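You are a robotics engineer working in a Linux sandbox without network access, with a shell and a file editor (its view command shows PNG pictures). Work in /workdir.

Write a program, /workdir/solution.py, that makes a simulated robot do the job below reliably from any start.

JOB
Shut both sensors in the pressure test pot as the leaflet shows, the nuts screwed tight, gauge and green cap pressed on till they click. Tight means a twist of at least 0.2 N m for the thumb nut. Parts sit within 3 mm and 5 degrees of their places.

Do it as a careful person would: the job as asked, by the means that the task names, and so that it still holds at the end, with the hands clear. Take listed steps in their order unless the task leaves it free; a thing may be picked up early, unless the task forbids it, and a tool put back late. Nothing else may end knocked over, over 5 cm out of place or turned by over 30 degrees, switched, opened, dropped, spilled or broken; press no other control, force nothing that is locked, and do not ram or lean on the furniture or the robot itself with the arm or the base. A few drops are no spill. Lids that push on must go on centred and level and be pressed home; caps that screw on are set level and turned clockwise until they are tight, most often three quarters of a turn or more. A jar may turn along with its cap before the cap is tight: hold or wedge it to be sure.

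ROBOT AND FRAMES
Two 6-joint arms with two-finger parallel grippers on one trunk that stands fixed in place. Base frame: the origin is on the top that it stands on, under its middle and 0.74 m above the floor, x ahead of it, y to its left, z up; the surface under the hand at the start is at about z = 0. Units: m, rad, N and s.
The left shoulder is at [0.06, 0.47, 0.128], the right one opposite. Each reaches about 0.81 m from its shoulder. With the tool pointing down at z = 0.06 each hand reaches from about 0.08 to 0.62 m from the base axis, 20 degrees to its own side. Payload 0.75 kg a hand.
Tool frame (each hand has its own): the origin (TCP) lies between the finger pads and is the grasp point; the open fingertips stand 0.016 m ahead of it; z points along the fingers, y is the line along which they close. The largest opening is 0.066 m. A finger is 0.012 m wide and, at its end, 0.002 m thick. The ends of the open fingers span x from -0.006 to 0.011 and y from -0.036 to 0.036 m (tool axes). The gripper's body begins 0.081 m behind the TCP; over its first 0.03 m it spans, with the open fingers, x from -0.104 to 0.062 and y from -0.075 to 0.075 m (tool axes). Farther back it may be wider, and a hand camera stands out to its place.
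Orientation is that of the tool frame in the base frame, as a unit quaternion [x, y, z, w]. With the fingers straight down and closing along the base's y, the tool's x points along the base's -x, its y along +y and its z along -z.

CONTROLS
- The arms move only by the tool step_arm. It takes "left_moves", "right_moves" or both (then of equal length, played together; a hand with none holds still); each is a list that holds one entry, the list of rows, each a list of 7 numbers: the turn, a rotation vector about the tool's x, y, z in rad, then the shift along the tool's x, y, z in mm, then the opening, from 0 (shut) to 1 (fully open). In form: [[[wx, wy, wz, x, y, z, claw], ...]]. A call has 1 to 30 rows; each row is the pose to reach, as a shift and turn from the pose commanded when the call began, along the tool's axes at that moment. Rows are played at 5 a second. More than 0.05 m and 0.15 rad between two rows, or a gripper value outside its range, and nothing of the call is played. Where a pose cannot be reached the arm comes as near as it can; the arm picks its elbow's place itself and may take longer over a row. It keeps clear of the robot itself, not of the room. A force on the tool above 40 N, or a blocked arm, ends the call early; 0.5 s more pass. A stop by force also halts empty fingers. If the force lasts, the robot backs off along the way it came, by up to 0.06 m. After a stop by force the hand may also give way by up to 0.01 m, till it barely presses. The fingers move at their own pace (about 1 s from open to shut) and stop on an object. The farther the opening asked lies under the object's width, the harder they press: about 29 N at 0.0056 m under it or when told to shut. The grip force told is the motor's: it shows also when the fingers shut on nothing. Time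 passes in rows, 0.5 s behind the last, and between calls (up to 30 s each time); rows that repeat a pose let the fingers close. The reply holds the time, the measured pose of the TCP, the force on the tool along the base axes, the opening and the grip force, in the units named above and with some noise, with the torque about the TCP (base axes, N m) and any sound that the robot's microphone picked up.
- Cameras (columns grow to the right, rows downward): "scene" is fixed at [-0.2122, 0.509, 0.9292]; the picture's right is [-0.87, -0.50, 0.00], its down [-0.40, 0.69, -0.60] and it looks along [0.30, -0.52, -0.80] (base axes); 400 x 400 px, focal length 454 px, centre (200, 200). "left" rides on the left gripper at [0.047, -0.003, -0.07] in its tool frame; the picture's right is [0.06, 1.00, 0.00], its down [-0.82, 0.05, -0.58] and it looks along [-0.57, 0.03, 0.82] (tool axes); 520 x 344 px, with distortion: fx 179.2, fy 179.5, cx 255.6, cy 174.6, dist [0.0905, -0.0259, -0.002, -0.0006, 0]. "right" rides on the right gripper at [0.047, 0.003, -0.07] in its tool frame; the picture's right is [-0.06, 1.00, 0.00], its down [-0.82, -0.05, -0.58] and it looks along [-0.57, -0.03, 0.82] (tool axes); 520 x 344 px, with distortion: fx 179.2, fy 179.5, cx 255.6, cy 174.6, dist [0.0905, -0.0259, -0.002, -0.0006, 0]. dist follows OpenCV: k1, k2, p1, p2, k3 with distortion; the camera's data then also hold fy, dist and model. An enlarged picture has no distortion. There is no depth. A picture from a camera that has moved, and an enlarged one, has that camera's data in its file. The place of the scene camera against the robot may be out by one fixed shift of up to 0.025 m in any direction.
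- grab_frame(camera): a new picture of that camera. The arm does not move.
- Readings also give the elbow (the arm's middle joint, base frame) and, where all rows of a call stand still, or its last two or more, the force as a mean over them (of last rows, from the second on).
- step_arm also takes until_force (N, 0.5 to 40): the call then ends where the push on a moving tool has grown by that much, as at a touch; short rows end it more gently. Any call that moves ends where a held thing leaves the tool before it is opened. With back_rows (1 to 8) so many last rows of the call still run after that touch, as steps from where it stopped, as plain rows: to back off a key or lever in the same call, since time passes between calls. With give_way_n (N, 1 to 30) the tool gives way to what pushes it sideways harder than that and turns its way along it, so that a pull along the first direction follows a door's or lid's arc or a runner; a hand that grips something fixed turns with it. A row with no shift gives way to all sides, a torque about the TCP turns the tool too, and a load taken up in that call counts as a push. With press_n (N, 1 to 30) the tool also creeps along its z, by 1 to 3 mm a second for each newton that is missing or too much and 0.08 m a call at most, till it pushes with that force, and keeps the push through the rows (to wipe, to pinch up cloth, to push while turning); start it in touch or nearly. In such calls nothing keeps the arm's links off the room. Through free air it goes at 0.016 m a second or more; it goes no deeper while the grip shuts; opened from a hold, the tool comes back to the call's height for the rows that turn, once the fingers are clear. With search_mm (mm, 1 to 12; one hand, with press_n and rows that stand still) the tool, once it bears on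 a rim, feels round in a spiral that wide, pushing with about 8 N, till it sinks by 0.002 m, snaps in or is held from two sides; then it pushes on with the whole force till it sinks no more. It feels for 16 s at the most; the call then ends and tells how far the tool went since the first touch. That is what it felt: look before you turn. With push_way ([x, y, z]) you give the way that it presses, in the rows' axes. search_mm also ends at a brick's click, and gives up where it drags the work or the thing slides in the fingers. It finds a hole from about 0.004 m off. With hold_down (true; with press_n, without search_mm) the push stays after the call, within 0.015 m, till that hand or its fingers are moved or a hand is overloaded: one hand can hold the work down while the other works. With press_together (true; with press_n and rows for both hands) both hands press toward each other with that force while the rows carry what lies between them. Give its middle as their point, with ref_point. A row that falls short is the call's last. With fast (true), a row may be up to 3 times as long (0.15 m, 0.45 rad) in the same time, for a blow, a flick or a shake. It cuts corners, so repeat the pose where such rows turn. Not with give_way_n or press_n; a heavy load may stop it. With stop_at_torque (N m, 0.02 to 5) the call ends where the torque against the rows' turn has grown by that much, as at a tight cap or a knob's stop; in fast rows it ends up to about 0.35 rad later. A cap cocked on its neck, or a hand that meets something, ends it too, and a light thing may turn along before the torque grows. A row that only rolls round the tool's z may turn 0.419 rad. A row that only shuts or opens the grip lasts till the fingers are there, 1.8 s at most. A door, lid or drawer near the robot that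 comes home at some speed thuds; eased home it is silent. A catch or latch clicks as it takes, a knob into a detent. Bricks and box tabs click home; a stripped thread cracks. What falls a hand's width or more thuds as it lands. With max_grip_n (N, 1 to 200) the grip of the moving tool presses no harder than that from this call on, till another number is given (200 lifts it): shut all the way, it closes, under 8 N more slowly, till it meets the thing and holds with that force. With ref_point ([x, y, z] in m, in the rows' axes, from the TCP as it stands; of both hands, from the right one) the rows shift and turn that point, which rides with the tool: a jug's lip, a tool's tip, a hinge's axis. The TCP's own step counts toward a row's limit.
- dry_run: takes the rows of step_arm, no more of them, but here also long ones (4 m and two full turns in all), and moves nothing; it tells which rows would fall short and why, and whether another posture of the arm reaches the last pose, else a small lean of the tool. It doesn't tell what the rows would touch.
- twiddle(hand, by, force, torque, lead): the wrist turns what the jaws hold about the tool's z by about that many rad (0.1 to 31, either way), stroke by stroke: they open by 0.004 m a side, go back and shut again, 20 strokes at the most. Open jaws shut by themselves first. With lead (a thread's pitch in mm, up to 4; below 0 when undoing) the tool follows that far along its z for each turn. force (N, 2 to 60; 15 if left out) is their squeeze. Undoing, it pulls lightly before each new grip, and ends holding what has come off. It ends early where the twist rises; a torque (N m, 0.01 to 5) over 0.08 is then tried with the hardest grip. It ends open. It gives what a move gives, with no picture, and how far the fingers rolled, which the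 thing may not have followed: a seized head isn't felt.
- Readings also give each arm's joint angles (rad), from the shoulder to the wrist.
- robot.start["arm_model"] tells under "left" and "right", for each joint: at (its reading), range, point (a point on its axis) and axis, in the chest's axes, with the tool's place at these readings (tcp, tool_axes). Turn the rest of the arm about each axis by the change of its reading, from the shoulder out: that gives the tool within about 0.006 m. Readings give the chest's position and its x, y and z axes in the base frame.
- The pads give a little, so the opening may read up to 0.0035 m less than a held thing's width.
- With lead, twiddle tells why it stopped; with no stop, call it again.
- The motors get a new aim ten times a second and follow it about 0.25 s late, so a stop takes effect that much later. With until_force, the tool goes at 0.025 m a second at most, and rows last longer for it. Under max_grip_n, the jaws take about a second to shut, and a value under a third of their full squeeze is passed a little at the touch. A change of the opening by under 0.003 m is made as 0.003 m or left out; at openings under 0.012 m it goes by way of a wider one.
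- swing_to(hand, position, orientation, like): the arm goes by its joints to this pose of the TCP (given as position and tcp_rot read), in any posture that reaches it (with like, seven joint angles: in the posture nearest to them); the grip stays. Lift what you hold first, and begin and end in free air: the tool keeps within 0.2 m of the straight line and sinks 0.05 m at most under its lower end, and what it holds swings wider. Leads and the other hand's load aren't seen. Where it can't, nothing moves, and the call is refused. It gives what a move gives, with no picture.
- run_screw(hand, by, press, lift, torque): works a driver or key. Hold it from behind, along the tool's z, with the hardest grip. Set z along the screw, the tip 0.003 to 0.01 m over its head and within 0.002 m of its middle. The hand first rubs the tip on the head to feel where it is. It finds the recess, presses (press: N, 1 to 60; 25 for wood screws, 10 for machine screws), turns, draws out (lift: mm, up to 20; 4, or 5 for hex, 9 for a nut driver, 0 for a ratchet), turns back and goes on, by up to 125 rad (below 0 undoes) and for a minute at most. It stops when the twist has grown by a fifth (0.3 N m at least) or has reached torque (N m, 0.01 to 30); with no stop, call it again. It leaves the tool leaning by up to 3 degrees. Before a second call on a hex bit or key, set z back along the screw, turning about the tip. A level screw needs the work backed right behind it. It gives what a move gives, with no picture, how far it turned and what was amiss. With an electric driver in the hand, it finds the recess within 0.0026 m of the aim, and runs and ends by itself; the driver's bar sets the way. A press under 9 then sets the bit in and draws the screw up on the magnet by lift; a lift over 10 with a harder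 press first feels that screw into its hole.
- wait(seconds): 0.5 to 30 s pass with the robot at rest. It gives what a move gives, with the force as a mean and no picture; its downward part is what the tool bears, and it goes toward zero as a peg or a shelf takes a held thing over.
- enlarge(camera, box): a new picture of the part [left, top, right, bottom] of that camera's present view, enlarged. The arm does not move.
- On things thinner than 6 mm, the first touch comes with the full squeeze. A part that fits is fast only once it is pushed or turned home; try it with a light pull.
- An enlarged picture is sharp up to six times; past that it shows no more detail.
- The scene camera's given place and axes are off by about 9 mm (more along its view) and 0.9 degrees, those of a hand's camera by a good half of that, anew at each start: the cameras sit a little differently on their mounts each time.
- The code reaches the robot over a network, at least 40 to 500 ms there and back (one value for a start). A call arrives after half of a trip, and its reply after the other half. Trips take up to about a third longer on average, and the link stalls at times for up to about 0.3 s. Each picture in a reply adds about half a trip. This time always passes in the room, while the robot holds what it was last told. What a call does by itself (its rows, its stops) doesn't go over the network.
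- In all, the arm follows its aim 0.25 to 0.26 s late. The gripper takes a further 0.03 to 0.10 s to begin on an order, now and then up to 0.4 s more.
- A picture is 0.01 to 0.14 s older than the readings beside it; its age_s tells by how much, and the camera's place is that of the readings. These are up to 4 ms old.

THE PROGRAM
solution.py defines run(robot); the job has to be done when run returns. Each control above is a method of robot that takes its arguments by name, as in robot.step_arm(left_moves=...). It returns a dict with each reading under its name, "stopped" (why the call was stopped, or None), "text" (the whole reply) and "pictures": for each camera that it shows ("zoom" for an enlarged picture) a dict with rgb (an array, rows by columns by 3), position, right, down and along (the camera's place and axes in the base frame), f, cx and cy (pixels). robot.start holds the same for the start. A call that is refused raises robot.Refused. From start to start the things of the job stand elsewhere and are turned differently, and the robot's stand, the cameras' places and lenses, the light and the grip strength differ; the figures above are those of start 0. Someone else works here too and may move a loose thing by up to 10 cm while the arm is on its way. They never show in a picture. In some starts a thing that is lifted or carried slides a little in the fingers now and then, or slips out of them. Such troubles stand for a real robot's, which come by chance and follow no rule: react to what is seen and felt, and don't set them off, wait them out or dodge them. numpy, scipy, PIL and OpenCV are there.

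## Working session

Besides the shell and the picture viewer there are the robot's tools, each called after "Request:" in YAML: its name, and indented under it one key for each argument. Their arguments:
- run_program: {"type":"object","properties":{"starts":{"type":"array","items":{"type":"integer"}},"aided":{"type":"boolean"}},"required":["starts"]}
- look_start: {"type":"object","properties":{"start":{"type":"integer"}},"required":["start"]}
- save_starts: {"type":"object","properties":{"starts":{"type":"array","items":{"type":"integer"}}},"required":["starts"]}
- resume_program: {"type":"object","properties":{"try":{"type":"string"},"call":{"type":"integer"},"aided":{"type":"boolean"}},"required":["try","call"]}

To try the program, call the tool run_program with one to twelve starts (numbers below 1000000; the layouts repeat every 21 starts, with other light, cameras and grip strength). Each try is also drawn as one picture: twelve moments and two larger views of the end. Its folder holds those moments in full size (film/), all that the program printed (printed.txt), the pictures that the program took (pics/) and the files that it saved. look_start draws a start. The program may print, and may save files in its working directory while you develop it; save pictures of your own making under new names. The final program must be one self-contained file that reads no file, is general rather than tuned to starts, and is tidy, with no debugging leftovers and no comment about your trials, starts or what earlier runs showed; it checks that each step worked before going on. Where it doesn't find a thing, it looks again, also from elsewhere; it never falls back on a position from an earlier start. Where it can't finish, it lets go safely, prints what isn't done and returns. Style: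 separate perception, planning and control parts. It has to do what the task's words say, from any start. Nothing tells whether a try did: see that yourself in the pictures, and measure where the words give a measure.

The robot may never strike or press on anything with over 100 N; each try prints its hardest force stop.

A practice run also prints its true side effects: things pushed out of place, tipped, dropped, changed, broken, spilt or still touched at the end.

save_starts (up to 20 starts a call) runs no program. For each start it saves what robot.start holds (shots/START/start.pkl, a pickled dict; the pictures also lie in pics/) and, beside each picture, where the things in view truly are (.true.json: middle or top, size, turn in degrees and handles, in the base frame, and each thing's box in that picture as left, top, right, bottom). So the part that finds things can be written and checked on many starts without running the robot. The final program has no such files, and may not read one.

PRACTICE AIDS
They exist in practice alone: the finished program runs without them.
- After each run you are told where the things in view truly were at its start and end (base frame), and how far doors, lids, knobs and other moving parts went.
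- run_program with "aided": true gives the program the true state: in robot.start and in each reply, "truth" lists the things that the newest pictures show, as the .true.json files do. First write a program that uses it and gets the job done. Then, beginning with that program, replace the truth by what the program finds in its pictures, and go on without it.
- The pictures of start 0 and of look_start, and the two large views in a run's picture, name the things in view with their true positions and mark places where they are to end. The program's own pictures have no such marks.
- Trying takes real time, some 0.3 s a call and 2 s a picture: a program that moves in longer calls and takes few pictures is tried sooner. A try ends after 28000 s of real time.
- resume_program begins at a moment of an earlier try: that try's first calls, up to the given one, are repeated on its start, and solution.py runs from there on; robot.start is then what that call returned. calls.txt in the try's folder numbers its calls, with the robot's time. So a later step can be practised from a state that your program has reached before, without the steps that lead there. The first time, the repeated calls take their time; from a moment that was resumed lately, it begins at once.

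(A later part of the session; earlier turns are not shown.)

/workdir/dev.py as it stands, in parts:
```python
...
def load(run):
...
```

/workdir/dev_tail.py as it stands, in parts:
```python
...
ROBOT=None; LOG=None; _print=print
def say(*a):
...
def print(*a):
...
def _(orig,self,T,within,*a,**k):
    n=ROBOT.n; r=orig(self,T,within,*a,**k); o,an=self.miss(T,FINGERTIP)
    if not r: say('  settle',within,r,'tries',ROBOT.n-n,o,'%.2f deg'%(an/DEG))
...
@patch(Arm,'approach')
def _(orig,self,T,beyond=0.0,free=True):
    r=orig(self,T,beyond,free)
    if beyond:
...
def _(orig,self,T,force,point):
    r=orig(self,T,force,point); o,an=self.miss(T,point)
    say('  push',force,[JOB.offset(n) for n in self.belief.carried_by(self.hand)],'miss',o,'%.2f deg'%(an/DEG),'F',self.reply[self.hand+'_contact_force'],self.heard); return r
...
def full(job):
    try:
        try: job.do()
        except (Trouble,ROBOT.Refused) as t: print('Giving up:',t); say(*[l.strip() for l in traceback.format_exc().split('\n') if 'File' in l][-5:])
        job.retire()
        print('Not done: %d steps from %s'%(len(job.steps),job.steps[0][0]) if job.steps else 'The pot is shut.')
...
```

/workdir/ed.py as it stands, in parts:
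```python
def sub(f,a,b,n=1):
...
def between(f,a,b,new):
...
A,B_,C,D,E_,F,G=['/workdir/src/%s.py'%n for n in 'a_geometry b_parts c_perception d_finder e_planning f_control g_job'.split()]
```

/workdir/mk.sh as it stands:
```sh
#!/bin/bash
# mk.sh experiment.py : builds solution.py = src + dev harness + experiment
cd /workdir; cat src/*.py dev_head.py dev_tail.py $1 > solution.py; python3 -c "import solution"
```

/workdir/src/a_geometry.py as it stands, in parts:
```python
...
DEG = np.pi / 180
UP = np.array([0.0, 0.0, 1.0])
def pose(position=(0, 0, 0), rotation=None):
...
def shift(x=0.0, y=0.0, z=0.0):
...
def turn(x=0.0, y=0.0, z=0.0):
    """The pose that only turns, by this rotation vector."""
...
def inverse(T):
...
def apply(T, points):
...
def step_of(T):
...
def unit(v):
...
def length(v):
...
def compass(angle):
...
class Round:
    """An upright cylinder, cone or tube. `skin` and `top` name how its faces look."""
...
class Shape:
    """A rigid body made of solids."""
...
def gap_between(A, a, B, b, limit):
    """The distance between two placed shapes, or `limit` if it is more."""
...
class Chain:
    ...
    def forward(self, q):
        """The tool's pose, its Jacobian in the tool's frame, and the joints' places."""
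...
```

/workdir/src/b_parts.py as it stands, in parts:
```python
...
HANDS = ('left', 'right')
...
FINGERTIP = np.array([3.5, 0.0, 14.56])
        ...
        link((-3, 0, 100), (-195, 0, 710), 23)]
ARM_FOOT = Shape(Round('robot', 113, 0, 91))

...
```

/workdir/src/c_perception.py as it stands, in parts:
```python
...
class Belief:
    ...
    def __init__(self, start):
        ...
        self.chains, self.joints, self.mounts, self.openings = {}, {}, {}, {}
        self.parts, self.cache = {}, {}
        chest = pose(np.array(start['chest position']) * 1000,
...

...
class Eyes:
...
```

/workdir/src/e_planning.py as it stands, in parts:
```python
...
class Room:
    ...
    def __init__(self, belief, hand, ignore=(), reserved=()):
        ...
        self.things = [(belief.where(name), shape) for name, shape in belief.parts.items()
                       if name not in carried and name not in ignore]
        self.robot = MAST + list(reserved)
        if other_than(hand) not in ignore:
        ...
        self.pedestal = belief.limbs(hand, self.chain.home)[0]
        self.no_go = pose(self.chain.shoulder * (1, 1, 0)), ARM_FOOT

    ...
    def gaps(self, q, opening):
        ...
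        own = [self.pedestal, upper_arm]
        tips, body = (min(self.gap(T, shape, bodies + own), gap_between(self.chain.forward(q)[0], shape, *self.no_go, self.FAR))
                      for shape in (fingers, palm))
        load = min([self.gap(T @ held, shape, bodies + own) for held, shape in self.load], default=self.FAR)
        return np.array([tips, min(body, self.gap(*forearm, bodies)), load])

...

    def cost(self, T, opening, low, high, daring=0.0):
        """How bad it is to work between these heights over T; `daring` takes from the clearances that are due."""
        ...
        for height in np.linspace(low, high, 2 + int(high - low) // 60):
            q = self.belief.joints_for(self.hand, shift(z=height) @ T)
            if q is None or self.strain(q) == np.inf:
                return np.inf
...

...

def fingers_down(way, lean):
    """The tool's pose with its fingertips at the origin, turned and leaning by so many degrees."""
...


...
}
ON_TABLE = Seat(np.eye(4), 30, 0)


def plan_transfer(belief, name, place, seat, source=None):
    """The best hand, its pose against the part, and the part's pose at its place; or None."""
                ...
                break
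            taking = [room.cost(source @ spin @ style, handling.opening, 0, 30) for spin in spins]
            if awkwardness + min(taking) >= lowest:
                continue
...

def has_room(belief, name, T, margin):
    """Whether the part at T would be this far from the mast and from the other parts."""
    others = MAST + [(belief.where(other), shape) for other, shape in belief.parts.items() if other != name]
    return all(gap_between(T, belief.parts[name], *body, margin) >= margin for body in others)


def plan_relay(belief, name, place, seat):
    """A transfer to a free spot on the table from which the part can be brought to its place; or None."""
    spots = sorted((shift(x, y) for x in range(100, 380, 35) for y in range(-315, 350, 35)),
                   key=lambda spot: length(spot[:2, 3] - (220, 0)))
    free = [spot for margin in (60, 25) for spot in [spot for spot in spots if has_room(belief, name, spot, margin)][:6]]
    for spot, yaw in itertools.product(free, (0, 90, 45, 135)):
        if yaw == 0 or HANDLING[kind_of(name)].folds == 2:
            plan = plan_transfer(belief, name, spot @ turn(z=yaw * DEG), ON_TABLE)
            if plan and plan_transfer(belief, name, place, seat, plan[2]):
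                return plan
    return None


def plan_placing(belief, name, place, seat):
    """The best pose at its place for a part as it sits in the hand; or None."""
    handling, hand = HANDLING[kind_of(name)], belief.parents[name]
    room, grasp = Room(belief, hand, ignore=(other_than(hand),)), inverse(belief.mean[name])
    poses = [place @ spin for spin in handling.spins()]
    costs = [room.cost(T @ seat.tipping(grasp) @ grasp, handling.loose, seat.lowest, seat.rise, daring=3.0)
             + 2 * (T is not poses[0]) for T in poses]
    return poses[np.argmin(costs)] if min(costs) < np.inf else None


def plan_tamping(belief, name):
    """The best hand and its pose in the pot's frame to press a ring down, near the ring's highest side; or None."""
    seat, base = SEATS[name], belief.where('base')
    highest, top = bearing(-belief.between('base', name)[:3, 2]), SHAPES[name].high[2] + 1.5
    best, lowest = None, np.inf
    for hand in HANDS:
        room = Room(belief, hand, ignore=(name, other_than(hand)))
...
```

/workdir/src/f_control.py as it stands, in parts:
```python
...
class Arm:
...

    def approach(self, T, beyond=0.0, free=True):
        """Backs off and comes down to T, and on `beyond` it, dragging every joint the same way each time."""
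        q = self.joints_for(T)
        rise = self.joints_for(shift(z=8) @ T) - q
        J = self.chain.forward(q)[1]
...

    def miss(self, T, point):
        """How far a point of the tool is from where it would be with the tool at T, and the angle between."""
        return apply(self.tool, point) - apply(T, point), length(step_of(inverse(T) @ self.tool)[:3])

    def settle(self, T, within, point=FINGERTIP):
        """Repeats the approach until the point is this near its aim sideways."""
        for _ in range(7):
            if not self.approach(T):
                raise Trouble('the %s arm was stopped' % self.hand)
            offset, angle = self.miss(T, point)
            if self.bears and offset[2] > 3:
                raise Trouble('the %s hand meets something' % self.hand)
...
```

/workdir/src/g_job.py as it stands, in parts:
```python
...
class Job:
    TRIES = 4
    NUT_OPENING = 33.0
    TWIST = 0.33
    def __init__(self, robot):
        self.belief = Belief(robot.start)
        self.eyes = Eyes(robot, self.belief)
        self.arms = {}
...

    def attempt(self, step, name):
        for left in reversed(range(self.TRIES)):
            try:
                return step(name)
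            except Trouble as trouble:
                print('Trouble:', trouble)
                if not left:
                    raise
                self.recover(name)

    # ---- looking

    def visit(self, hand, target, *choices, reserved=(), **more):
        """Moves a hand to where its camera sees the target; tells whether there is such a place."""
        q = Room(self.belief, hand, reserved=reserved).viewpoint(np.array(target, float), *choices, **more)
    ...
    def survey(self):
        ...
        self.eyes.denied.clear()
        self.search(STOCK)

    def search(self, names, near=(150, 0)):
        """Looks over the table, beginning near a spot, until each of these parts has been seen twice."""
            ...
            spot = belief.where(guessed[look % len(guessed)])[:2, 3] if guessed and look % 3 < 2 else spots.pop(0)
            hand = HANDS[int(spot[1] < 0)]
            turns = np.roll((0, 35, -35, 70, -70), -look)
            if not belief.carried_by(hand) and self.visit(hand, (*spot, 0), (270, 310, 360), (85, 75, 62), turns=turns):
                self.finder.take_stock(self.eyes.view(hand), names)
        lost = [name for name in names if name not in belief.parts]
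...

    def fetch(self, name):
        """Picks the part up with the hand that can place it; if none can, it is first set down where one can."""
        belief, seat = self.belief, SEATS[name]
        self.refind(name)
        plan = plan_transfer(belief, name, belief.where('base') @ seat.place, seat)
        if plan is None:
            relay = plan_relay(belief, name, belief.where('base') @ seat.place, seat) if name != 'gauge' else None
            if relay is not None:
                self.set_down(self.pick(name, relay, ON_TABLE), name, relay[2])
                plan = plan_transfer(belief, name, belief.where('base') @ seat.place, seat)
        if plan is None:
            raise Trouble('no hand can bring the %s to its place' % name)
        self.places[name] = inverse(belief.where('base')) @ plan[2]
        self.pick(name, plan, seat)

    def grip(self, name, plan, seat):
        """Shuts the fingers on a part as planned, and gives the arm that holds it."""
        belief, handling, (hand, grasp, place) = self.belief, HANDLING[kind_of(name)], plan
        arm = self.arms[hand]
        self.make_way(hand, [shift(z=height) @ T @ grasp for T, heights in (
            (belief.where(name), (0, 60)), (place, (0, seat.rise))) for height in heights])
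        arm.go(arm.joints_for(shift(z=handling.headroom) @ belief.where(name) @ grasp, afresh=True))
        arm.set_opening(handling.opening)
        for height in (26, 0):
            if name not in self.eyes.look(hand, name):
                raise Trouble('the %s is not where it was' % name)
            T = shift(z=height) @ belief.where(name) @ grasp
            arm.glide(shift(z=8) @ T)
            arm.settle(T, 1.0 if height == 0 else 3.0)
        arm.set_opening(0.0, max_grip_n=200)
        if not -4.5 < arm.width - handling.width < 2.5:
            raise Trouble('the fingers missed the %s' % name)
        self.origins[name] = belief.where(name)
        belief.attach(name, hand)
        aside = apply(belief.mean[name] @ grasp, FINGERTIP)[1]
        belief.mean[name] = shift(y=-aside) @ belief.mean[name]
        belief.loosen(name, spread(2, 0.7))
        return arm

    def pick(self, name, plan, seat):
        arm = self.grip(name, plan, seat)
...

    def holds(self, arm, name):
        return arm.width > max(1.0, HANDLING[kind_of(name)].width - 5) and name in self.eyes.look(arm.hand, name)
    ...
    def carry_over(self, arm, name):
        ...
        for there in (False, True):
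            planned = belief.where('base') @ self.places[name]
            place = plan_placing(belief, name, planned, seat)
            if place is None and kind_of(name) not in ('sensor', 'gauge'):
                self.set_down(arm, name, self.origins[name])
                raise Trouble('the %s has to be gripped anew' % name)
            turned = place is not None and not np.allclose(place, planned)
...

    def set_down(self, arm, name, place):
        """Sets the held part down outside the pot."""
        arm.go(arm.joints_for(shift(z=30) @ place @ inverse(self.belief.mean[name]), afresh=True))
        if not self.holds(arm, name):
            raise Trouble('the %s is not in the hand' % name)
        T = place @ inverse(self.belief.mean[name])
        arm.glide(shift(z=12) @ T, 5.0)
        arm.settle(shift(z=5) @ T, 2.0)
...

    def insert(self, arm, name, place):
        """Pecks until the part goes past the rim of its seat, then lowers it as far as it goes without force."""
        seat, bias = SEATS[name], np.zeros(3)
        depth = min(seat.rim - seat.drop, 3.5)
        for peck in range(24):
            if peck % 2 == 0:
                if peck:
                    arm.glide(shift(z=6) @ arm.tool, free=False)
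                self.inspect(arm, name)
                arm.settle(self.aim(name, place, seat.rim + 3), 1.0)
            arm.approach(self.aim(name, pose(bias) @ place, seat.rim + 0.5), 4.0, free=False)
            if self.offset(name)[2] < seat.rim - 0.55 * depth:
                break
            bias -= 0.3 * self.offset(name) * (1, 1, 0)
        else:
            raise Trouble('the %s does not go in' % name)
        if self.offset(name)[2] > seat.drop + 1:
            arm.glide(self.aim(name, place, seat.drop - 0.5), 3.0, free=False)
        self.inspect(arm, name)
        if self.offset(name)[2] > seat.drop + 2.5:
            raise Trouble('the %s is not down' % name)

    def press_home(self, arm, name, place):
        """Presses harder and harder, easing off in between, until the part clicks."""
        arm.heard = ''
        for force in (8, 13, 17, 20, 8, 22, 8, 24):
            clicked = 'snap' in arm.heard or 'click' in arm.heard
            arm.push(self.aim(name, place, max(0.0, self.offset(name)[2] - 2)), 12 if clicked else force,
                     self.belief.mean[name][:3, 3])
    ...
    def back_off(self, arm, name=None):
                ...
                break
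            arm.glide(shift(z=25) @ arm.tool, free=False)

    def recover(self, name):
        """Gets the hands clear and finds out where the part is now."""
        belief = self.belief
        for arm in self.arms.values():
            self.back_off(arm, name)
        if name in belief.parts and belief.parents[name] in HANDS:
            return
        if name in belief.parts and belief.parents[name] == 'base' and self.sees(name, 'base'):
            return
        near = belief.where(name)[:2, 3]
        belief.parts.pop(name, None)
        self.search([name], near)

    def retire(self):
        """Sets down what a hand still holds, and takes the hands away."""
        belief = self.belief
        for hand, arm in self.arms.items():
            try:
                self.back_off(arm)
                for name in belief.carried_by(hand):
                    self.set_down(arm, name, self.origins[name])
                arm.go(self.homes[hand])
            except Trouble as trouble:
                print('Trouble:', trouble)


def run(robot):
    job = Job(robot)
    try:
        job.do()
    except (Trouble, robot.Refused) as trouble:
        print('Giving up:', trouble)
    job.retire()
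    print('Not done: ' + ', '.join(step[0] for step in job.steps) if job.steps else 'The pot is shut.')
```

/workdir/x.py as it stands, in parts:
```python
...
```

```bash
cd /workdir && for d in runs/03[0-9]* runs/044*; do [ -f $d/log.txt ] && grep "\] inspect" $d/log.txt | python3 -c "
import sys,re
n=0
for l in sys.stdin:
    if 'change' not in l: continue
    n+=1
    v=[float(x) for x in re.findall(r'-?\d+\.?\d*',l.split('change')[1])][:6]
    if max(map(abs,v[:3]))>3 or max(map(abs,v[3:]))>3.2: print('$d',l.strip()[:150])
"; done; grep -c "held:" runs/03[89]*/log.txt runs/044*/log.txt | tr '\n' ' '; cat sim.py; python3 moved.py 038 039 044 | tail -20
```

```text
runs/038_start2 [107|215s] inspect sensor 1 [ -1.25  -1.57 114.52] tilt 1.21 change [ 0.12  1.31  0.02 -0.99 -1.42  5.45]
runs/038_start2 [273|512s] inspect nut 1 [-2.82 -2.8  15.38] tilt 1.33 change [ 0.11 -1.3   0.11  3.3   1.4   0.58]
runs/039_start2 [105|213s] inspect sensor 1 [ -0.44  -0.77 114.11] tilt 0.99 change [-0.01  0.85  0.17 -0.83 -0.84  3.95]
runs/039_start5 [39|93s] inspect lower seal [ -3.77   3.74 133.16] tilt 0.66 change [ 0.08 -0.52  0.23  2.82  2.87  3.95]
runs/039_start5 [68|157s] inspect lower seal [ -3.78   0.4  130.8 ] tilt 0.38 change [ 0.18 -0.33  0.1   1.64  2.59  3.3 ]
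runs/039_start6 [88|189s] inspect lower seal [  0.17   0.57 125.63] tilt 2.69 change [ 1.26  2.25  3.71 -0.47  0.19 -0.87]
runs/039_start6 [144|292s] inspect cradle [  1.3   -1.7  110.28] tilt 0.73 change [ 0.01  0.94  0.13 -0.96  0.65 -5.45]
runs/039_start8 [245|440s] inspect barrel [  2.31  -0.81 121.39] tilt 0.75 change [ 0.4   0.81  4.89 -1.    0.66  1.14]
runs/039_start8 [450|768s] inspect nut 2 [-1.65  2.24  8.59] tilt 7.87 change [ 3.31 -7.57 -0.03  0.32  0.56  1.81]
runs/039_start8 [457|774s] inspect nut 2 [ 0.07  1.5  25.16] tilt 6.63 change [ 5.9  -2.56 -0.01  0.85  1.16 -0.09]
runs/039_start8 [540|917s] inspect nut 3 [ 1.09  1.99 27.01] tilt 3.35 change [ 0.14  3.19 -0.01  0.12  1.33  1.06]
runs/044_start12 [89|179s] inspect cradle [ -0.71  -1.17 109.87] tilt 1.00 change [-0.16  1.35  0.1   0.06  0.44 -3.43]
runs/044_start12 [340|574s] inspect lid [-0.51 -0.25 20.53] tilt 4.16 change [-4.05  0.91 -2.02 -1.07 -0.64  0.37]
runs/044_start12 [478|801s] inspect nut 2 [ 1.88  0.45 29.94] tilt 1.60 change [-1.33 -0.14  0.04  0.01 -0.11  4.01]
runs/044_start3 [61|124s] inspect lower seal [ 1.48  0.74 18.8 ] tilt 4.25 change [-0.57 -0.23 -5.4   0.79 -0.9   0.22]
runs/044_start3 [85|169s] inspect cradle [ -0.22   3.21 109.28] tilt 2.60 change [ 2.37  0.6   0.68  0.39  2.55 -4.66]
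runs/044_start3 [101|199s] inspect cradle [-3.48 -0.4   0.68] tilt 0.38 change [ 0.22  0.66  0.28 -3.53 -1.61  0.16]
runs/044_start5 [39|89s] inspect lower seal [ -4.55   0.74 131.53] tilt 0.73 change [-0.57 -0.41  0.11  2.67  3.67  3.51]
runs/038_start0/log.txt:12 runs/038_start1/log.txt:0 runs/038_start2/log.txt:10 runs/038_start3/log.txt:2 runs/039_start1/log.txt:2 runs/039_start2/log.txt:12 runs/039_start3/log.txt:5 runs/039_start4/log.txt:5 runs/039_start5/log.txt:3 runs/039_start6/log.txt:12 runs/039_start7/log.txt:5 runs/039_start8/log.txt:12 runs/044_start12/log.txt:9 runs/044_start15/log.txt:2 runs/044_start3/log.txt:12 runs/044_start5/log.txt:8 # offline planning checks on the saved starts
from lab import *
import json
def world(s):
    st=pickle.load(open('shots/%d/start.pkl'%s,'rb')); B=Belief(st)
    tr=[json.load(open(f)) for f in glob.glob('shots/%d/pics/*.true.json'%s)]
    tr=[t['things'] if isinstance(t,dict) and 'things' in t else t for t in tr]
    TN['leaflet']='leaflet'
    for n,T in truth_poses(tr).items():
        T[2,3]={'lower seal':9,'sensor':4,'gauge':5}.get(kind_of(n),0); B.put(n,T,spread(1,1))
    return B
if __name__=='__main__':
    for s in map(int,sys.argv[1:]):
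        B=world(s); out=[]
        T=B.where('base'); short=min(35,126-length(apply(T,INLET)[:2]))
        if short>8:
            P=pose(short*unit(T[:3,3]*(1,1,0)))@T; p=plan_transfer(B,'base',P,ON_TABLE); out.append('drag %.0f %s'%(short,p and p[0])); B.mean['base']=P
        if 'cap' not in B.parts: B.put('cap',shift(150,-300),spread(1,1))
        for name,seat in SEATS.items():
            if name in B.parts:
                t=time.time(); p=plan_transfer(B,name,B.where('base')@seat.place,seat)
                if p: 
                    T=p[2]@seat.tipping(p[1])@p[1]; R=Room(B,p[0],ignore=(name,other_than(p[0]))); H=HANDLING[kind_of(name)]; out.append('%s:%s/%.0f/%.1f+%.1f'%(name[:2]+name[-1],p[0][0],(np.pi-tilt_of(T))/DEG,R.cost(B.where(name)@p[1],H.opening,0,30),R.cost(T,H.loose,seat.lowest,seat.rise)))
                else: p=plan_relay(B,name,B.where('base')@seat.place,seat); out.append('%s:NONE/relay %s/%.1fs'%(name,p and (p[0],p[2][:2,3].round()),time.time()-t))
            B.put(name,seat.place,spread(1,1),'base')
            if kind_of(name)=='nut':
                T=B.where(name)@shift(z=4.5+FINGERTIP[2])@DOWN
                out.append('[%.1f]'%max(b-a-c for a,b,c in [Room(B,h,ignore=(name,other_than(h))).sweep(T,33,35) for h in HANDS]))
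        print(s,' '.join(out),flush=True)
runs/038_start0 685 []
runs/038_start1 92 [(36, 'stopped in row 7 (left hand): the force on the tool passed its limit at 47 N (th'), (85, 'stopped in row 7 (left hand): the force on the tool passed its limit at 45 N (th')]
runs/038_start2 561 []
runs/038_start3 144 [(78, 'stopped in row 7 (left hand): the force on the tool passed its limit at 46 N (th'), (94, 'stopped in row 7 (left hand): the force on the tool passed its limit at 42 N (th'), (115, 'stopped in row 7 (left hand): the force on the tool passed its limit at 48 N (th'), (132, 'stopped in row 7 (left hand): the force on the tool passed its limit at 45 N (th')]
runs/039_start1 104 []
runs/039_start2 683 []
runs/039_start3 146 []
runs/039_start4 159 []
runs/039_start5 121 []
runs/039_start6 453 []
runs/039_start7 146 []
runs/039_start8 832 []
runs/044_start12 606 []
runs/044_start15 90 [(32, 'test pot base', array([161.,  18.,  65.]), array([186.,  20.,  65.]))]
runs/044_start3 692 []
runs/044_start5 361 [(335, 'thumb nut', array([  53., -362.,    8.]))]
```

```bash
cd /workdir && grep -v '\]   look\|votes\|stock\|errors\|\]    left\|\]    right\|stroke' runs/044_start12/log.txt | cut -c1-170 | awk -F'[[|]' '$2>=228 && $2<=360'
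```

```text
[237|419s] held: width 20.3 vs plan [-0.07  0.14 -0.18 -0.24 -0.38 -0.15]
[240|424s] inspect lid [-0.72  3.12 32.24] tilt 0.73 change [ 0.02 -0.15 -1.96 -0.18  0.52  0.19]
[245|431s] inspect lid [-0.58  0.32 22.36] tilt 0.30 change [ 0.01 -0.15 -0.28 -0.48  1.03  0.16]
[247|436s]   peck lid [ 0.1   1.07 17.67] F [-0.3, 1.2, -2.3]
[248|438s]   peck lid [-0.46 -0.03 17.56] F [-0.1, -0.2, -1.5]
[251|440s] inspect lid [ 0.19  0.92 22.22] tilt 0.16 change [-0.   -0.35 -0.37 -0.23  1.07  0.17]
[253|445s]   peck lid [ 0.27  0.28 17.46] F [1.0, -4.3, 2.0]
[254|447s]   peck lid [-0.84  0.54 17.48] F [1.6, -9.7, 5.4]
[257|449s] inspect lid [ 0.47  2.13 21.79] tilt 0.35 change [ 0.23 -0.48 -0.33 -0.13  1.21  0.56]
[260|456s]   peck lid [-0.45 -0.22 17.52] F [1.4, -6.4, 4.5]
[261|458s]   peck lid [-0.68  0.99 17.71] F [-0.4, -2.2, -0.6]
[264|460s] inspect lid [ 0.1   2.34 22.57] tilt 0.17 change [ 0.2  -0.28  0.13 -0.45  1.4   0.47]
[266|464s]   peck lid [ 1.25  0.5  17.57] F [-0.9, 0.7, -2.7]
[267|467s]   peck lid [-0.43  0.04 17.36] F [-1.2, 0.5, -2.1]
[270|468s] inspect lid [ 0.11  1.26 22.96] tilt 0.16 change [ 0.27 -0.31 -0.08 -0.12  1.14  0.39]
[272|473s]   peck lid [ 0.36 -0.89 17.46] F [-1.2, 4.2, -5.4]
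[273|476s]   peck lid [-0.25 -1.65 17.56] F [1.1, -2.5, -2.0]
[276|477s] inspect lid [ 0.1  -0.07 24.23] tilt 0.14 change [ 0.23 -0.23 -0.19 -0.41  1.38  0.19]
[279|484s]   peck lid [-1.67  0.54 17.71] F [0.0, 0.8, -3.1]
[280|487s]   peck lid [-0.37  0.41 17.63] F [1.0, -7.8, 2.5]
[283|488s] inspect lid [-1.36  1.67 23.88] tilt 0.15 change [ 0.27 -0.36 -0.25 -0.62  1.2   0.07]
[285|493s]   peck lid [-0.63 -0.11 17.74] F [0.5, -4.3, 0.5]
[286|496s]   peck lid [-0.87  1.49 17.41] F [0.1, -2.0, -1.0]
[289|497s] inspect lid [-2.66  2.95 24.95] tilt 0.51 change [ 0.27 -0.3  -0.12 -0.53  1.3   0.35]
[291|502s]   peck lid [-0.41  0.51 17.47] F [-0.9, -0.4, -0.1]
[292|505s]   peck lid [-0.28 -0.62 17.5 ] F [-0.2, -5.8, 4.4]
[295|506s] inspect lid [-1.37  0.49 25.36] tilt 0.56 change [ 0.37 -0.32 -0.65 -0.26  1.18  0.05]
[297|511s]   peck lid [-1.89  0.36 14.75] F [-0.6, -2.2, -0.6]
[298|514s]   peck lid [-0.54 -0.27 17.55] F [0.0, -2.9, 0.1]
[301|515s] inspect lid [-2.68  0.52 25.68] tilt 0.78 change [ 0.39 -0.3  -0.19 -0.41  1.3   0.31]
[304|522s]   peck lid [ 0.68 -1.43 17.67] F [0.0, -5.1, 1.4]
[305|524s]   peck lid [ 0.21 -0.72 17.66] F [-0.2, -1.9, -1.8]
[308|526s] inspect lid [-0.72  0.12 24.76] tilt 0.38 change [ 0.19 -0.22 -0.09 -0.43  1.14  0.4 ]
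[311|533s]   peck lid [ 0.58  0.45 17.19] F [-1.4, 2.6, -4.2]
[312|535s]   peck lid [ 0.93 -0.8  17.5 ] F [-0.3, 0.4, -3.8]
[315|537s] inspect lid [ 0.67 -0.1  25.07] tilt 0.11 change [ 0.24 -0.23  0.1  -0.33  1.11  0.19]
[319|546s]   peck lid [ 0.51  1.15 16.86] F [-0.9, -2.9, -1.5]
[320|548s]   peck lid [ 1.43  0.19 17.04] F [-0.4, 1.6, -4.6]
[320|548s] Trouble: the lid does not go in
[320|548s] recover lid believed [150.97  -1.33 124.96] left truth [([0.153, -0.003, 0.143], 1)]
[327|554s] inspect lid [-0.7   0.59 35.53] tilt 0.17 change [ 0.08 -0.15 -0.13 -0.44  1.11  0.34]
[331|559s] inspect lid [-0.59  0.18 22.78] tilt 0.32 change [ 0.08 -0.17 -0.12 -0.51  0.91  0.26]
[336|570s]   peck lid [-0.56  0.9  14.65] F [-1.0, 1.8, -5.2]
[337|572s]   peck lid [-0.87  0.12 15.3 ] F [-0.2, -8.9, 0.6]
[340|574s] inspect lid [-0.51 -0.25 20.53] tilt 4.16 change [-4.05  0.91 -2.02 -1.07 -0.64  0.37]
[343|581s]   peck lid [ 0.29 -0.17 12.3 ] F [-0.8, -1.4, -4.6]
[346|583s] inspect lid [-1.11  0.21 -0.13] tilt 0.08 change [-0.07  0.13 -0.21 -0.72  0.79 -0.22]
[346|583s] release lid [-1.11  0.21 -0.13] F [1.2, -7.3, -1.0]
[350|587s] DONE? lid [-0.92  0.23 -0.13] tilt 0.1 yaw -0.3 truth {'centre': [0.154, -0.005, 0.126], 'yaw': 83.0, 'tilt': 0, 'foot_top_z': [0.108, 0.143]}
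[350|587s] CHECKPOINT 14
[350|587s] ===== put on nut 1
[350|587s] pick nut 1 left at [-25.89 262.96  19.31] lean 0 to [ 89.46   4.84 121.11]
```

```bash
cd /workdir && for r in 044_start3 039_start8 039_start2; do echo $r; grep "stroke\|=====" runs/$r/log.txt | sed -n '/tighten/,$p' | cut -c1-150; done; python3 - <<'E'
import pickle
L=pickle.load(open('/workdir/runs/044_start5/log.pkl','rb'))
prev=None
for n,k,kw,r in L:
    for t in r.get('truth') or []:
        if t['name']=='thumb nut' and t['centre'][0]<0.14 and t['centre'][1]<-0.3:
            x=(t['centre'],t['yaw'])
            if x!=prev: print(n,r.get('t'),x, r.get('right_position')); prev=x
E
```

```text
044_start3
[505|903s] ===== tighten nut 1
[516|930s] stroke nut 1 right low -2.7 by 2.70 turned 2.68 w 22.2 Tz 0.02  gap 0.45 pot [-0.22  0.2   0.11] lid tilt 0.1
[521|941s] stroke nut 1 right low -2.7 by 2.70 turned 2.69 w 23.7 Tz 0.07  gap 0.08 pot [-0.04  0.04  0.06] lid tilt 0.1
[528|952s] stroke nut 1 right low -2.7 by 2.70 turned 1.31 w 23.0 Tz -0.11 stop gap -0.13 pot [-0.01  0.07  0.07] lid tilt 0.1
[529|954s] ===== tighten nut 2
[541|982s] stroke nut 2 left low -2.7 by 2.70 turned 2.69 w 23.2 Tz 0.09  gap 0.35 pot [ 1.07  1.12 -0.86] lid tilt 0.1
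[546|994s] stroke nut 2 left low -2.7 by 2.70 turned 2.67 w 23.2 Tz 0.32  gap 0.12 pot [0.91 1.67 2.  ] lid tilt 0.1
[553|1004s] stroke nut 2 left low -2.7 by 2.70 turned 0.44 w 22.2 Tz -0.19 stop gap -0.12 pot [ 0.06 -0.02 -0.13] lid tilt 0.1
[554|1007s] ===== tighten nut 3
[566|1035s] stroke nut 3 right low -2.7 by 2.70 turned 2.70 w 23.7 Tz 0.01  gap 0.87 pot [-2.15  1.12 -0.72] lid tilt 0.1
[571|1046s] stroke nut 3 right low -2.7 by 2.70 turned 2.69 w 23.0 Tz 0.11  gap 0.32 pot [-0.09  0.06 -0.01] lid tilt 0.1
[578|1057s] stroke nut 3 right low -2.7 by 2.70 turned 0.80 w 22.2 Tz -0.2 stop gap 0.12 pot [0.05 0.1  0.04] lid tilt 0.1
[579|1059s] ===== tighten nut 1
[590|1076s] stroke nut 1 right low -2.7 by 2.70 turned 0.44 w 22.2 Tz -0.12 stop gap -0.07 pot [-0.45  0.36 -0.15] lid tilt 0.1
[591|1078s] ===== tighten nut 2
[605|1106s] stroke nut 2 left low -2.7 by 2.70 turned 0.58 w 22.2 Tz -0.22 stop gap 0.10 pot [0.03 0.28 0.14] lid tilt 0.1
[606|1109s] ===== tighten nut 3
[621|1138s] stroke nut 3 right low -2.7 by 2.70 turned 0.11 w 22.2 Tz -0.32 stop gap 0.04 pot [-0.07  0.12 -0.05] lid tilt 0.1
[622|1140s] ===== press on the gauge
[655|1188s] ===== press on the cap
039_start8
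[604|1026s] ===== tighten nut 1
[621|1067s] stroke nut 1 left low -2.7 by 2.70 turned 2.69 w 22.4 Tz 0.04  gap 0.52 pot [ 0.66 -0.19  0.75] lid tilt 0.2
[626|1077s] stroke nut 1 left low -2.7 by 2.70 turned 2.69 w 22.2 Tz 0.02  gap 0.12 pot [-0.38  0.66  0.1 ] lid tilt 0.2
[633|1091s] stroke nut 1 left low -2.7 by 2.70 turned 2.69 w 22.4 Tz 0.14  gap -0.17 pot [-0.01  0.04  0.08] lid tilt 0.2
[640|1102s] stroke nut 1 left low -2.7 by 2.70 turned 0.77 w 22.4 Tz -0.15 stop gap -0.18 pot [-0.   -0.03 -0.06] lid tilt 0.2
[641|1104s] ===== tighten nut 2
[651|1125s] stroke nut 2 left low -2.7 by 2.70 turned 2.69 w 22.4 Tz 0.13  gap 0.27 pot [ 0.06  0.07 -0.2 ] lid tilt 0.2
[659|1141s] stroke nut 2 left low -2.7 by 2.70 turned 2.59 w 22.2 Tz -0.25 stop gap 0.08 pot [-0.03  0.16 -0.2 ] lid tilt 0.2
[660|1143s] ===== tighten nut 3
[670|1163s] stroke nut 3 left low -2.7 by 2.70 turned 2.70 w 22.4 Tz 0.03  gap 0.85 pot [-0.13 -0.13 -0.26] lid tilt 0.2
[675|1173s] stroke nut 3 left low -2.7 by 2.70 turned 2.69 w 22.2 Tz 0.13  gap 0.57 pot [-0.13 -0.16 -0.04] lid tilt 0.2
[682|1184s] stroke nut 3 left low -2.7 by 2.70 turned 1.15 w 22.4 Tz -0.12 stop gap 0.40 pot [-0.05  0.06 -0.07] lid tilt 0.2
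[683|1186s] ===== tighten nut 1
[700|1216s] stroke nut 1 left low -2.7 by 2.70 turned 0.03 w 22.6 Tz -0.08 stop gap -0.05 pot [-0.26  0.42  0.03] lid tilt 0.2
[701|1218s] ===== tighten nut 2
[712|1235s] stroke nut 2 left low -2.7 by 2.70 turned 0.61 w 22.4 Tz -0.16 stop gap 0.01 pot [-0.04  0.04 -0.06] lid tilt 0.2
[713|1237s] ===== tighten nut 3
[730|1263s] stroke nut 3 left low -2.7 by 2.70 turned 0.50 w 21.8 Tz -0.25 stop gap 0.31 pot [ 0.27  0.43 -0.35] lid tilt 0.2
[731|1265s] ===== press on the gauge
[790|1349s] ===== press on the cap
039_start2
[488|912s] ===== tighten nut 1
[503|948s] stroke nut 1 right low -2.7 by 2.70 turned 2.69 w 22.3 Tz 0.06  gap 0.51 pot [-0.43  0.63 -0.04] lid tilt 0.1
[508|958s] stroke nut 1 right low -2.7 by 2.70 turned 2.70 w 23.9 Tz 0.05  gap 0.17 pot [-0.91  1.63 -0.03] lid tilt 0.1
[520|983s] stroke nut 1 right low -2.7 by 2.70 turned 2.35 w 22.6 Tz -0.03 stop gap -0.15 pot [-0.38 -0.77  0.42] lid tilt 0.1
[521|986s] ===== tighten nut 2
[535|1017s] stroke nut 2 left low -2.7 by 2.70 turned 2.69 w 23.9 Tz 0.1  gap 0.54 pot [-0.14 -0.21 -0.15] lid tilt 0.1
[541|1030s] stroke nut 2 left low -2.7 by 2.70 turned 2.68 w 22.9 Tz 0.15  gap 0.18 pot [-0.73 -0.74 -0.64] lid tilt 0.1
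[548|1043s] stroke nut 2 left low -2.7 by 2.70 turned 1.43 w 22.3 Tz -0.34 stop gap 0.13 pot [-0.1  -0.02  0.42] lid tilt 0.1
[549|1046s] ===== tighten nut 3
[560|1069s] stroke nut 3 left low -2.7 by 2.70 turned 2.69 w 22.3 Tz 0.08  gap 0.43 pot [-0.5  -0.29 -0.62] lid tilt 0.1
[568|1086s] stroke nut 3 left low -2.7 by 2.70 turned 2.68 w 22.3 Tz 0.13  gap 0.03 pot [-0.57 -0.36 -0.49] lid tilt 0.1
[576|1099s] stroke nut 3 left low -2.7 by 2.70 turned 0.91 w 22.3 Tz -0.29 stop gap -0.05 pot [-0.8  -0.64 -0.51] lid tilt 0.1
[577|1101s] ===== tighten nut 1
[588|1118s] stroke nut 1 left low -2.7 by 2.70 turned 0.12 w 22.3 Tz -0.08 stop gap -0.09 pot [0.02 0.07 0.04] lid tilt 0.2
[589|1121s] ===== tighten nut 2
[600|1136s] stroke nut 2 left low -2.7 by 2.70 turned 0.25 w 22.9 Tz -0.05 stop gap -0.92 pot [-0.04  0.01  0.08] lid tilt 0.2
[601|1138s] ===== tighten nut 3
[612|1154s] stroke nut 3 left low -2.7 by 2.70 turned 0.28 w 22.3 Tz -0.44 stop gap -0.02 pot [-0.08 -0.04 -0.14] lid tilt 0.2
[613|1157s] ===== press on the gauge
[647|1214s] ===== press on the cap
1 0.8 ([0.127, -0.361, 0.008], -87.0) [0.3981, -0.4456, 0.2386]
335 630.9 ([0.053, -0.362, 0.008], -106.0) [0.1247, -0.3459, 0.0705]
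```

```bash
cd /workdir
cat > p1.py <<'E'
from ed import *
sub(B_,"ARM_FOOT = Shape(Round('robot', 113, 0, 91))","ARM_FOOT = Shape(Round('robot', 122, 29, 91))\nSEAL_REST = Shape(Round('wood', 64, -9, -2))")
sub(C,"self.parts, self.cache = {}, {}","self.parts, self.clutter, self.cache = {}, [], {}")
sub(E_,"""                       if name not in carried and name not in ignore]
""","""                       if name not in carried and name not in ignore] + belief.clutter
""")
sub(E_,"""        tips, body = (min(self.gap(T, shape, bodies + own), gap_between(self.chain.forward(q)[0], shape, *self.no_go, self.FAR))
                      for shape in (fingers, palm))
        load = min([self.gap(T @ held, shape, bodies + own) for held, shape in self.load], default=self.FAR)
""","""        read = self.chain.forward(q)[0]
        tips, body = (gap_between(read, shape, *self.foot, self.gap(T, shape, bodies + own))
                      for shape in (fingers, palm))
        load = min([self.FAR] + [self.gap(T @ held, shape, bodies + own + [self.foot]) for held, shape in self.load])
""")
sub(E_,"self.no_go = pose","self.foot = pose")
sub(E_,"def cost(self, T, opening, low, high, daring=0.0):","def cost(self, T, opening, low, high, daring=0.0, way=UP):")
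sub(E_,"""            q = self.belief.joints_for(self.hand, shift(z=height) @ T)
            if q is None or self.strain""","""            q = self.belief.joints_for(self.hand, pose(height * way) @ T)
            if q is None or self.strain""")
sub(E_,"""def fingers_down(way, lean):""",'''def way_back(chain, T):
    """The tool's way from T, for each mm of height: along the fingers where the arm's foot overhangs, else up."""
    return T[:3, 2] / T[2, 2] if length((T[:3, 3] - chain.shoulder)[:2]) < 155 and T[2, 2] < -0.5 else UP


def way_out(belief, name):
    """The shifts that lift a gripped part. From under the rim of the arm's foot it is first drawn out."""
    hand = belief.parents[name]
    chain, T = belief.chains[hand], belief.where(name)
    spokes = (apply(T, belief.parts[name].points) - chain.shoulder) * (1, 1, 0)
    depth = ARM_FOOT.high[0] - np.linalg.norm(spokes, axis=1).min()
    way = way_back(chain, belief.where(hand))
    return [9 * UP + depth * unit(spokes.mean(axis=0)), 23 * way] if depth > 0 else [32 * way]


def fingers_down(way, lean):''')
sub(E_,"def plan_transfer(belief, name, place, seat, source=None):","def plan_transfer(belief, name, place, seat, source=None, daring=0.0):")
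sub(E_,"""            taking = [room.cost(source @ spin @ style, handling.opening, 0, 30) for spin in spins]
""","""            taking = [room.cost(T, handling.opening, 0, handling.headroom, daring, way_back(room.chain, T))
                      for T in (source @ spin @ style for spin in spins)]
""")
between(E_,"def has_room(","def plan_placing(",'''def has_room(belief, name, T, margin):
    """Whether the part at T would be this far from the mast and from all else on the table."""
    others = [(belief.where(other), shape) for other, shape in belief.parts.items() if other != name]
    return all(gap_between(T, belief.parts[name], *body, margin) >= margin for body in MAST + belief.clutter + others)


def table_spots(belief, name):
    """Free poses for a part on the table near the pot, the roomiest first."""
    spots = sorted((shift(x, y) for x in range(100, 380, 35) for y in range(-315, 350, 35)),
                   key=lambda spot: length(spot[:2, 3] - (220, 0)))
    yaws = (0, 90, 45, 135) if HANDLING[kind_of(name)].folds == 2 else (0,)
    for margin in (50, 20):
        poses = (spot @ turn(z=yaw * DEG) for spot in spots for yaw in yaws)
        yield from itertools.islice((T for T in poses if has_room(belief, name, T, margin)), 6 * len(yaws))


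def plan_relay(belief, name, place, seat, daring=0.0):
    """A transfer to a free spot on the table from which the part can be brought to its place; or None."""
    for spot in table_spots(belief, name):
        plan = plan_transfer(belief, name, spot, ON_TABLE, daring=daring)
        if plan and plan_transfer(belief, name, place, seat, plan[2]):
            return plan
    return None


def plan_parking(belief, name, place, seat):
    """A pose on the table for a held part, from which it can be brought to its place; or None."""
    for spot in table_spots(belief, name):
        T = plan_placing(belief, name, spot, ON_TABLE)
        if T is not None and plan_transfer(belief, name, place, seat, T):
            return T
    return None


''')
sub(F,'''    def approach(self, T, beyond=0.0, free=True):''','''    def approach(self, T, beyond=0.0, free=True, way=UP):''')
sub(F,"rise = self.joints_for(shift(z=8) @ T) - q","rise = self.joints_for(pose(8 * way) @ T) - q")
sub(F,'''    def miss(self, T, point):
        """How far a point of the tool is from where it would be with the tool at T, and the angle between."""
        return apply(self.tool, point) - apply(T, point), length(step_of(inverse(T) @ self.tool)[:3])

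    def settle(self, T, within, point=FINGERTIP):
        """Repeats the approach until the point is this near its aim sideways."""
        for _ in range(7):
            if not self.approach(T):
                raise Trouble('the %s arm was stopped' % self.hand)
            offset, angle = self.miss(T, point)
''','''    def miss(self, T):
        """How far the fingertips are from where they would be with the tool at T, and the angle between."""
        return apply(self.tool, FINGERTIP) - apply(T, FINGERTIP), length(step_of(inverse(T) @ self.tool)[:3])

    def settle(self, T, within, way=UP):
        """Repeats the approach until the fingertips are this near their aim sideways."""
        for _ in range(7):
            if not self.approach(T, way=way):
                raise Trouble('the %s arm was stopped' % self.hand)
            offset, angle = self.miss(T)
''')
sub(G,"    TRIES = 4\n","    TRIES = 5\n")
sub(G,"""        self.belief = Belief(robot.start)
        self.eyes""","""        self.robot, self.belief = robot, Belief(robot.start)
        self.eyes""")
between(G,"    def attempt(","    # ---- looking",'''    def attempt(self, step, name):
        for tries in range(self.TRIES):
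            try:
                if tries:
                    self.recover(name)
                return step(name)
            except (Trouble, self.robot.Refused) as trouble:
                print('Trouble:', trouble)
        raise Trouble('all tries with the %s have failed' % name)

''')
sub(G,"""        self.search(STOCK)
""","""        self.search(STOCK)
        self.belief.clutter.append((self.belief.where('lower seal'), SEAL_REST))
""")
sub(G,"""            hand = HANDS[int(spot[1] < 0)]
            turns = np.roll((0, 35, -35, 70, -70), -look)
            if not belief.carried_by(hand) and self.visit(hand, (*spot, 0), (270, 310, 360), (85, 75, 62), turns=turns):
""","""            hand = min(HANDS[::1 if spot[1] > 0 else -1], key=lambda hand: len(belief.carried_by(hand)))
            turns = np.roll((0, 35, -35, 70, -70), -look)
            if self.visit(hand, (*spot, 0), (270, 310, 360), (85, 75, 62), turns=turns):
""")
between(G,"    def fetch(","    def holds(",'''    def fetch(self, name):
        """Picks the part up with the hand that can place it; if none can, it is first set down where one can."""
        belief, seat = self.belief, SEATS[name]
        self.refind(name)
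        place = belief.where('base') @ seat.place
        for daring in (0.0, 3.0, 7.0):
            plan = plan_transfer(belief, name, place, seat, daring=daring)
            if plan is None and kind_of(name) not in IN_HOLDER:
                relay = plan_relay(belief, name, place, seat, daring)
                if relay is not None:
                    self.set_aside(self.pick(name, relay, ON_TABLE), name)
                    plan = plan_transfer(belief, name, place, seat)
            if plan is not None:
                self.places[name] = seat.place @ inverse(place) @ plan[2]
                return self.pick(name, plan, seat)
        raise Trouble('no hand can bring the %s to its place' % name)

    def grip(self, name, plan, seat):
        """Shuts the fingers on a part as planned, and gives the arm that holds it."""
        belief, handling, (hand, grasp, place) = self.belief, HANDLING[kind_of(name)], plan
        arm = self.arms[hand]
        self.make_way(hand, [shift(z=height) @ T @ grasp for T, heights in (
            (belief.where(name), (0, 60)), (place, (0, seat.rise))) for height in heights])
        way = way_back(arm.chain, belief.where(name) @ grasp)
        arm.go(arm.joints_for(pose(handling.headroom * way) @ belief.where(name) @ grasp, afresh=True))
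        arm.set_opening(handling.opening)
        for height in (26, 0):
            if name not in self.eyes.look(hand, name):
                raise Trouble('the %s is not where it was' % name)
            T = pose(height * way) @ belief.where(name) @ grasp
            arm.glide(pose(8 * way) @ T)
            arm.settle(T, 1.0 if height == 0 else 3.0, way)
        arm.set_opening(0.0, max_grip_n=200)
        if not -4.5 < arm.width - handling.width < 2.5:
            raise Trouble('the fingers missed the %s' % name)
        self.origins[name] = belief.where(name)
        belief.attach(name, hand)
        aside = apply(belief.mean[name] @ grasp, FINGERTIP)[1]
        belief.mean[name] = shift(y=-aside) @ belief.mean[name]
        belief.loosen(name, spread(2, 0.7))
        return arm

    def pick(self, name, plan, seat):
        arm = self.grip(name, plan, seat)
        for step in way_out(self.belief, name):
            arm.glide(pose(step) @ arm.tool, min(10.0, length(step) / 3))
        if not self.holds(arm, name):
            raise Trouble('the %s is not in the hand' % name)
        return arm

''')
sub(G,"""            planned = belief.where('base') @ self.places[name]
            place = plan_placing(belief, name, planned, seat)
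            if place is None and kind_of(name) not in ('sensor', 'gauge'):
                self.set_down(arm, name, self.origins[name])
""","""            planned = belief.where('base') @ self.places.setdefault(name, seat.place)
            place = plan_placing(belief, name, planned, seat)
            if place is None and kind_of(name) not in IN_HOLDER:
                self.set_aside(arm, name)
""")
sub(G,'''    def set_down(self, arm, name, place):
        """Sets the held part down outside the pot."""
''','''    def set_aside(self, arm, name):
        """Sets the held part down outside the pot: on a free spot of the table, or else where it was taken."""
        belief, seat = self.belief, SEATS[name]
        place = None if kind_of(name) in IN_HOLDER else plan_parking(
            belief, name, belief.where('base') @ seat.place, seat)
        place = self.origins[name] if place is None else place
        self.make_way(arm.hand, [shift(z=height) @ place @ inverse(belief.mean[name]) for height in (0, 60)])
''')
sub(G,"""        arm.go(arm.joints_for(shift(z=30) @ place @ inverse(self.belief.mean[name]), afresh=True))
        if not self.holds(arm, name):
            raise Trouble('the %s is not in the hand' % name)
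        T = place @ inverse(self.belief.mean[name])
""","""        arm.go(arm.joints_for(shift(z=30) @ place @ inverse(belief.mean[name]), afresh=True))
        if not self.holds(arm, name):
            raise Trouble('the %s is not in the hand' % name)
        T = place @ inverse(belief.mean[name])
""")
sub(G,"self.set_down(arm, name, self.origins[name])","self.set_aside(arm, name)")
between(G,"    def insert(","    def press_home(",'''    def insert(self, arm, name, place):
        """Pecks in a widening spiral until the part goes past the rim of its seat, then lowers it without force."""
        seat, bias = SEATS[name], np.zeros(3)
        depth, levels = min(seat.rim - seat.drop, 3.5), [seat.rim]
        for peck in range(24):
            reach = 0.4 * np.sqrt(max(0, peck - 3))
            aside = reach * compass(2.4 * peck)
            sought = pose(aside) @ place @ turn(z=reach / 150 * np.sin(1.7 * peck))
            if peck % 2 == 0:
                if peck:
                    arm.glide(shift(z=6) @ arm.tool, free=False)
                self.inspect(arm, name)
                arm.settle(self.aim(name, sought, seat.rim + 3), 1.0)
            arm.approach(self.aim(name, pose(bias) @ sought, seat.rim + 0.5), 4.0, free=False)
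            offset = self.offset(name)
            if offset[2] < max(seat.rim, np.median(levels)) - 0.55 * depth:
                break
            levels.append(offset[2])
            bias -= 0.3 * (offset - aside) * (1, 1, 0)
        else:
            raise Trouble('the %s does not go in' % name)
        if self.offset(name)[2] > seat.drop + 1:
            arm.glide(self.aim(name, sought, seat.drop - 0.5), 3.0, free=False)
        self.inspect(arm, name)
        if self.offset(name)[2] > seat.drop + 2.5:
            raise Trouble('the %s is not down' % name)

''')
sub(G,"            arm.glide(shift(z=25) @ arm.tool, free=False)\n\n    def recover","            arm.glide(pose(25 * way_back(arm.chain, arm.tool)) @ arm.tool, free=False)\n\n    def recover")
between(G,"    def recover(","    def retire(",'''    def recover(self, name):
        """Gets the hands clear and finds out where the pot and the part are now."""
        belief = self.belief
        for arm in self.arms.values():
            self.back_off(arm, name)
        if name == 'base' or 'base' in self.eyes.denied:
            self.find_pot()
        if name == 'base' or name in belief.parts and belief.parents[name] in HANDS:
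            return
        if name not in belief.parts or belief.parents[name] != 'base' or not self.beholds(name):
            belief.parts.pop(name, None)
            self.search([name], belief.where(name)[:2, 3])

    def beholds(self, name):
        """Whether a part of the pot is seen, from where the hands are or from elsewhere."""
        if self.sees(name, 'base'):
            return True
        for hand, elevation in itertools.product(HANDS, (70, 40)):
            if not self.belief.carried_by(hand) and self.visit(
                    hand, self.belief.where(name)[:3, 3], (240, 290, 340), (elevation, elevation + 10)):
                if name in self.eyes.look(hand, name, 'base'):
                    return True
        return False

    def find_pot(self):
        """Seeks the pot anew if it is not where it was; what is in it goes along."""
        belief = self.belief
        if self.beholds('base'):
            return
        T = belief.where('base')
        contents = {name: belief.parts.pop(name) for name in belief.carried_by('base')}
        del belief.parts['base']
        try:
            self.search(['base'], T[:2, 3])
        finally:
            belief.parts.update(contents)
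            if 'base' not in belief.parts:
                belief.put('base', T, spread((0.2, 0.2, 5), (8, 8, 0.4)))

''')
sub(E_,"ON_TABLE = Seat(np.eye(4), 30, 0)","ON_TABLE = Seat(np.eye(4), 30, 0)\nIN_HOLDER = ('sensor', 'gauge')")
sub(G,"""            except Trouble as trouble:
                print('Trouble:', trouble)


def run(robot):
    job = Job(robot)
    try:
        job.do()
    except (Trouble, robot.Refused) as trouble:
""","""            except Exception as trouble:
                print('Trouble:', trouble)


def run(robot):
    job = Job(robot)
    try:
        job.do()
    except Exception as trouble:
""")
sub('dev_tail.py',"self.miss(T,FINGERTIP)","self.miss(T)")
sub('dev_tail.py',"o,an=self.miss(T,point)","o,an=self.miss(T)")
sub('dev_tail.py',"""def _(orig,self,T,beyond=0.0,free=True):
    r=orig(self,T,beyond,free)""","""def _(orig,self,T,beyond=0.0,free=True,way=UP):
    r=orig(self,T,beyond,free,way)""")
sub('dev_tail.py',"""        try: job.do()
        except (Trouble,ROBOT.Refused) as t: print('Giving up:',t); say(*[l.strip() for l in traceback.format_exc().split('\\n') if 'File' in l][-5:])""","""        try: job.do()
        except Exception as t: print('Giving up:',repr(t)); say(traceback.format_exc())""")
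sub('sim.py',"R.cost(B.where(name)@p[1],H.opening,0,30)","R.cost(B.where(name)@p[1],H.opening,0,55,0,way_back(R.chain,B.where(name)@p[1]))")
sub('sim.py',"    return B\n","    B.clutter.append((B.where('lower seal'),SEAL_REST))\n    return B\n")
E
cat ed.py; python3 p1.py && ./mk.sh x.py && nproc
```

```text
def sub(f,a,b,n=1):
    s=open(f).read(); assert s.count(a)>=1,(f,a); assert n!=1 or s.count(a)==1,(f,a,s.count(a)); open(f,'w').write(s.replace(a,b))
def between(f,a,b,new):
    s=open(f).read(); i=s.index(a); j=s.index(b,i) if b else len(s); open(f,'w').write(s[:i]+new+s[j:])
A,B_,C,D,E_,F,G=['/workdir/src/%s.py'%n for n in 'a_geometry b_parts c_perception d_finder e_planning f_control g_job'.split()]
2
```

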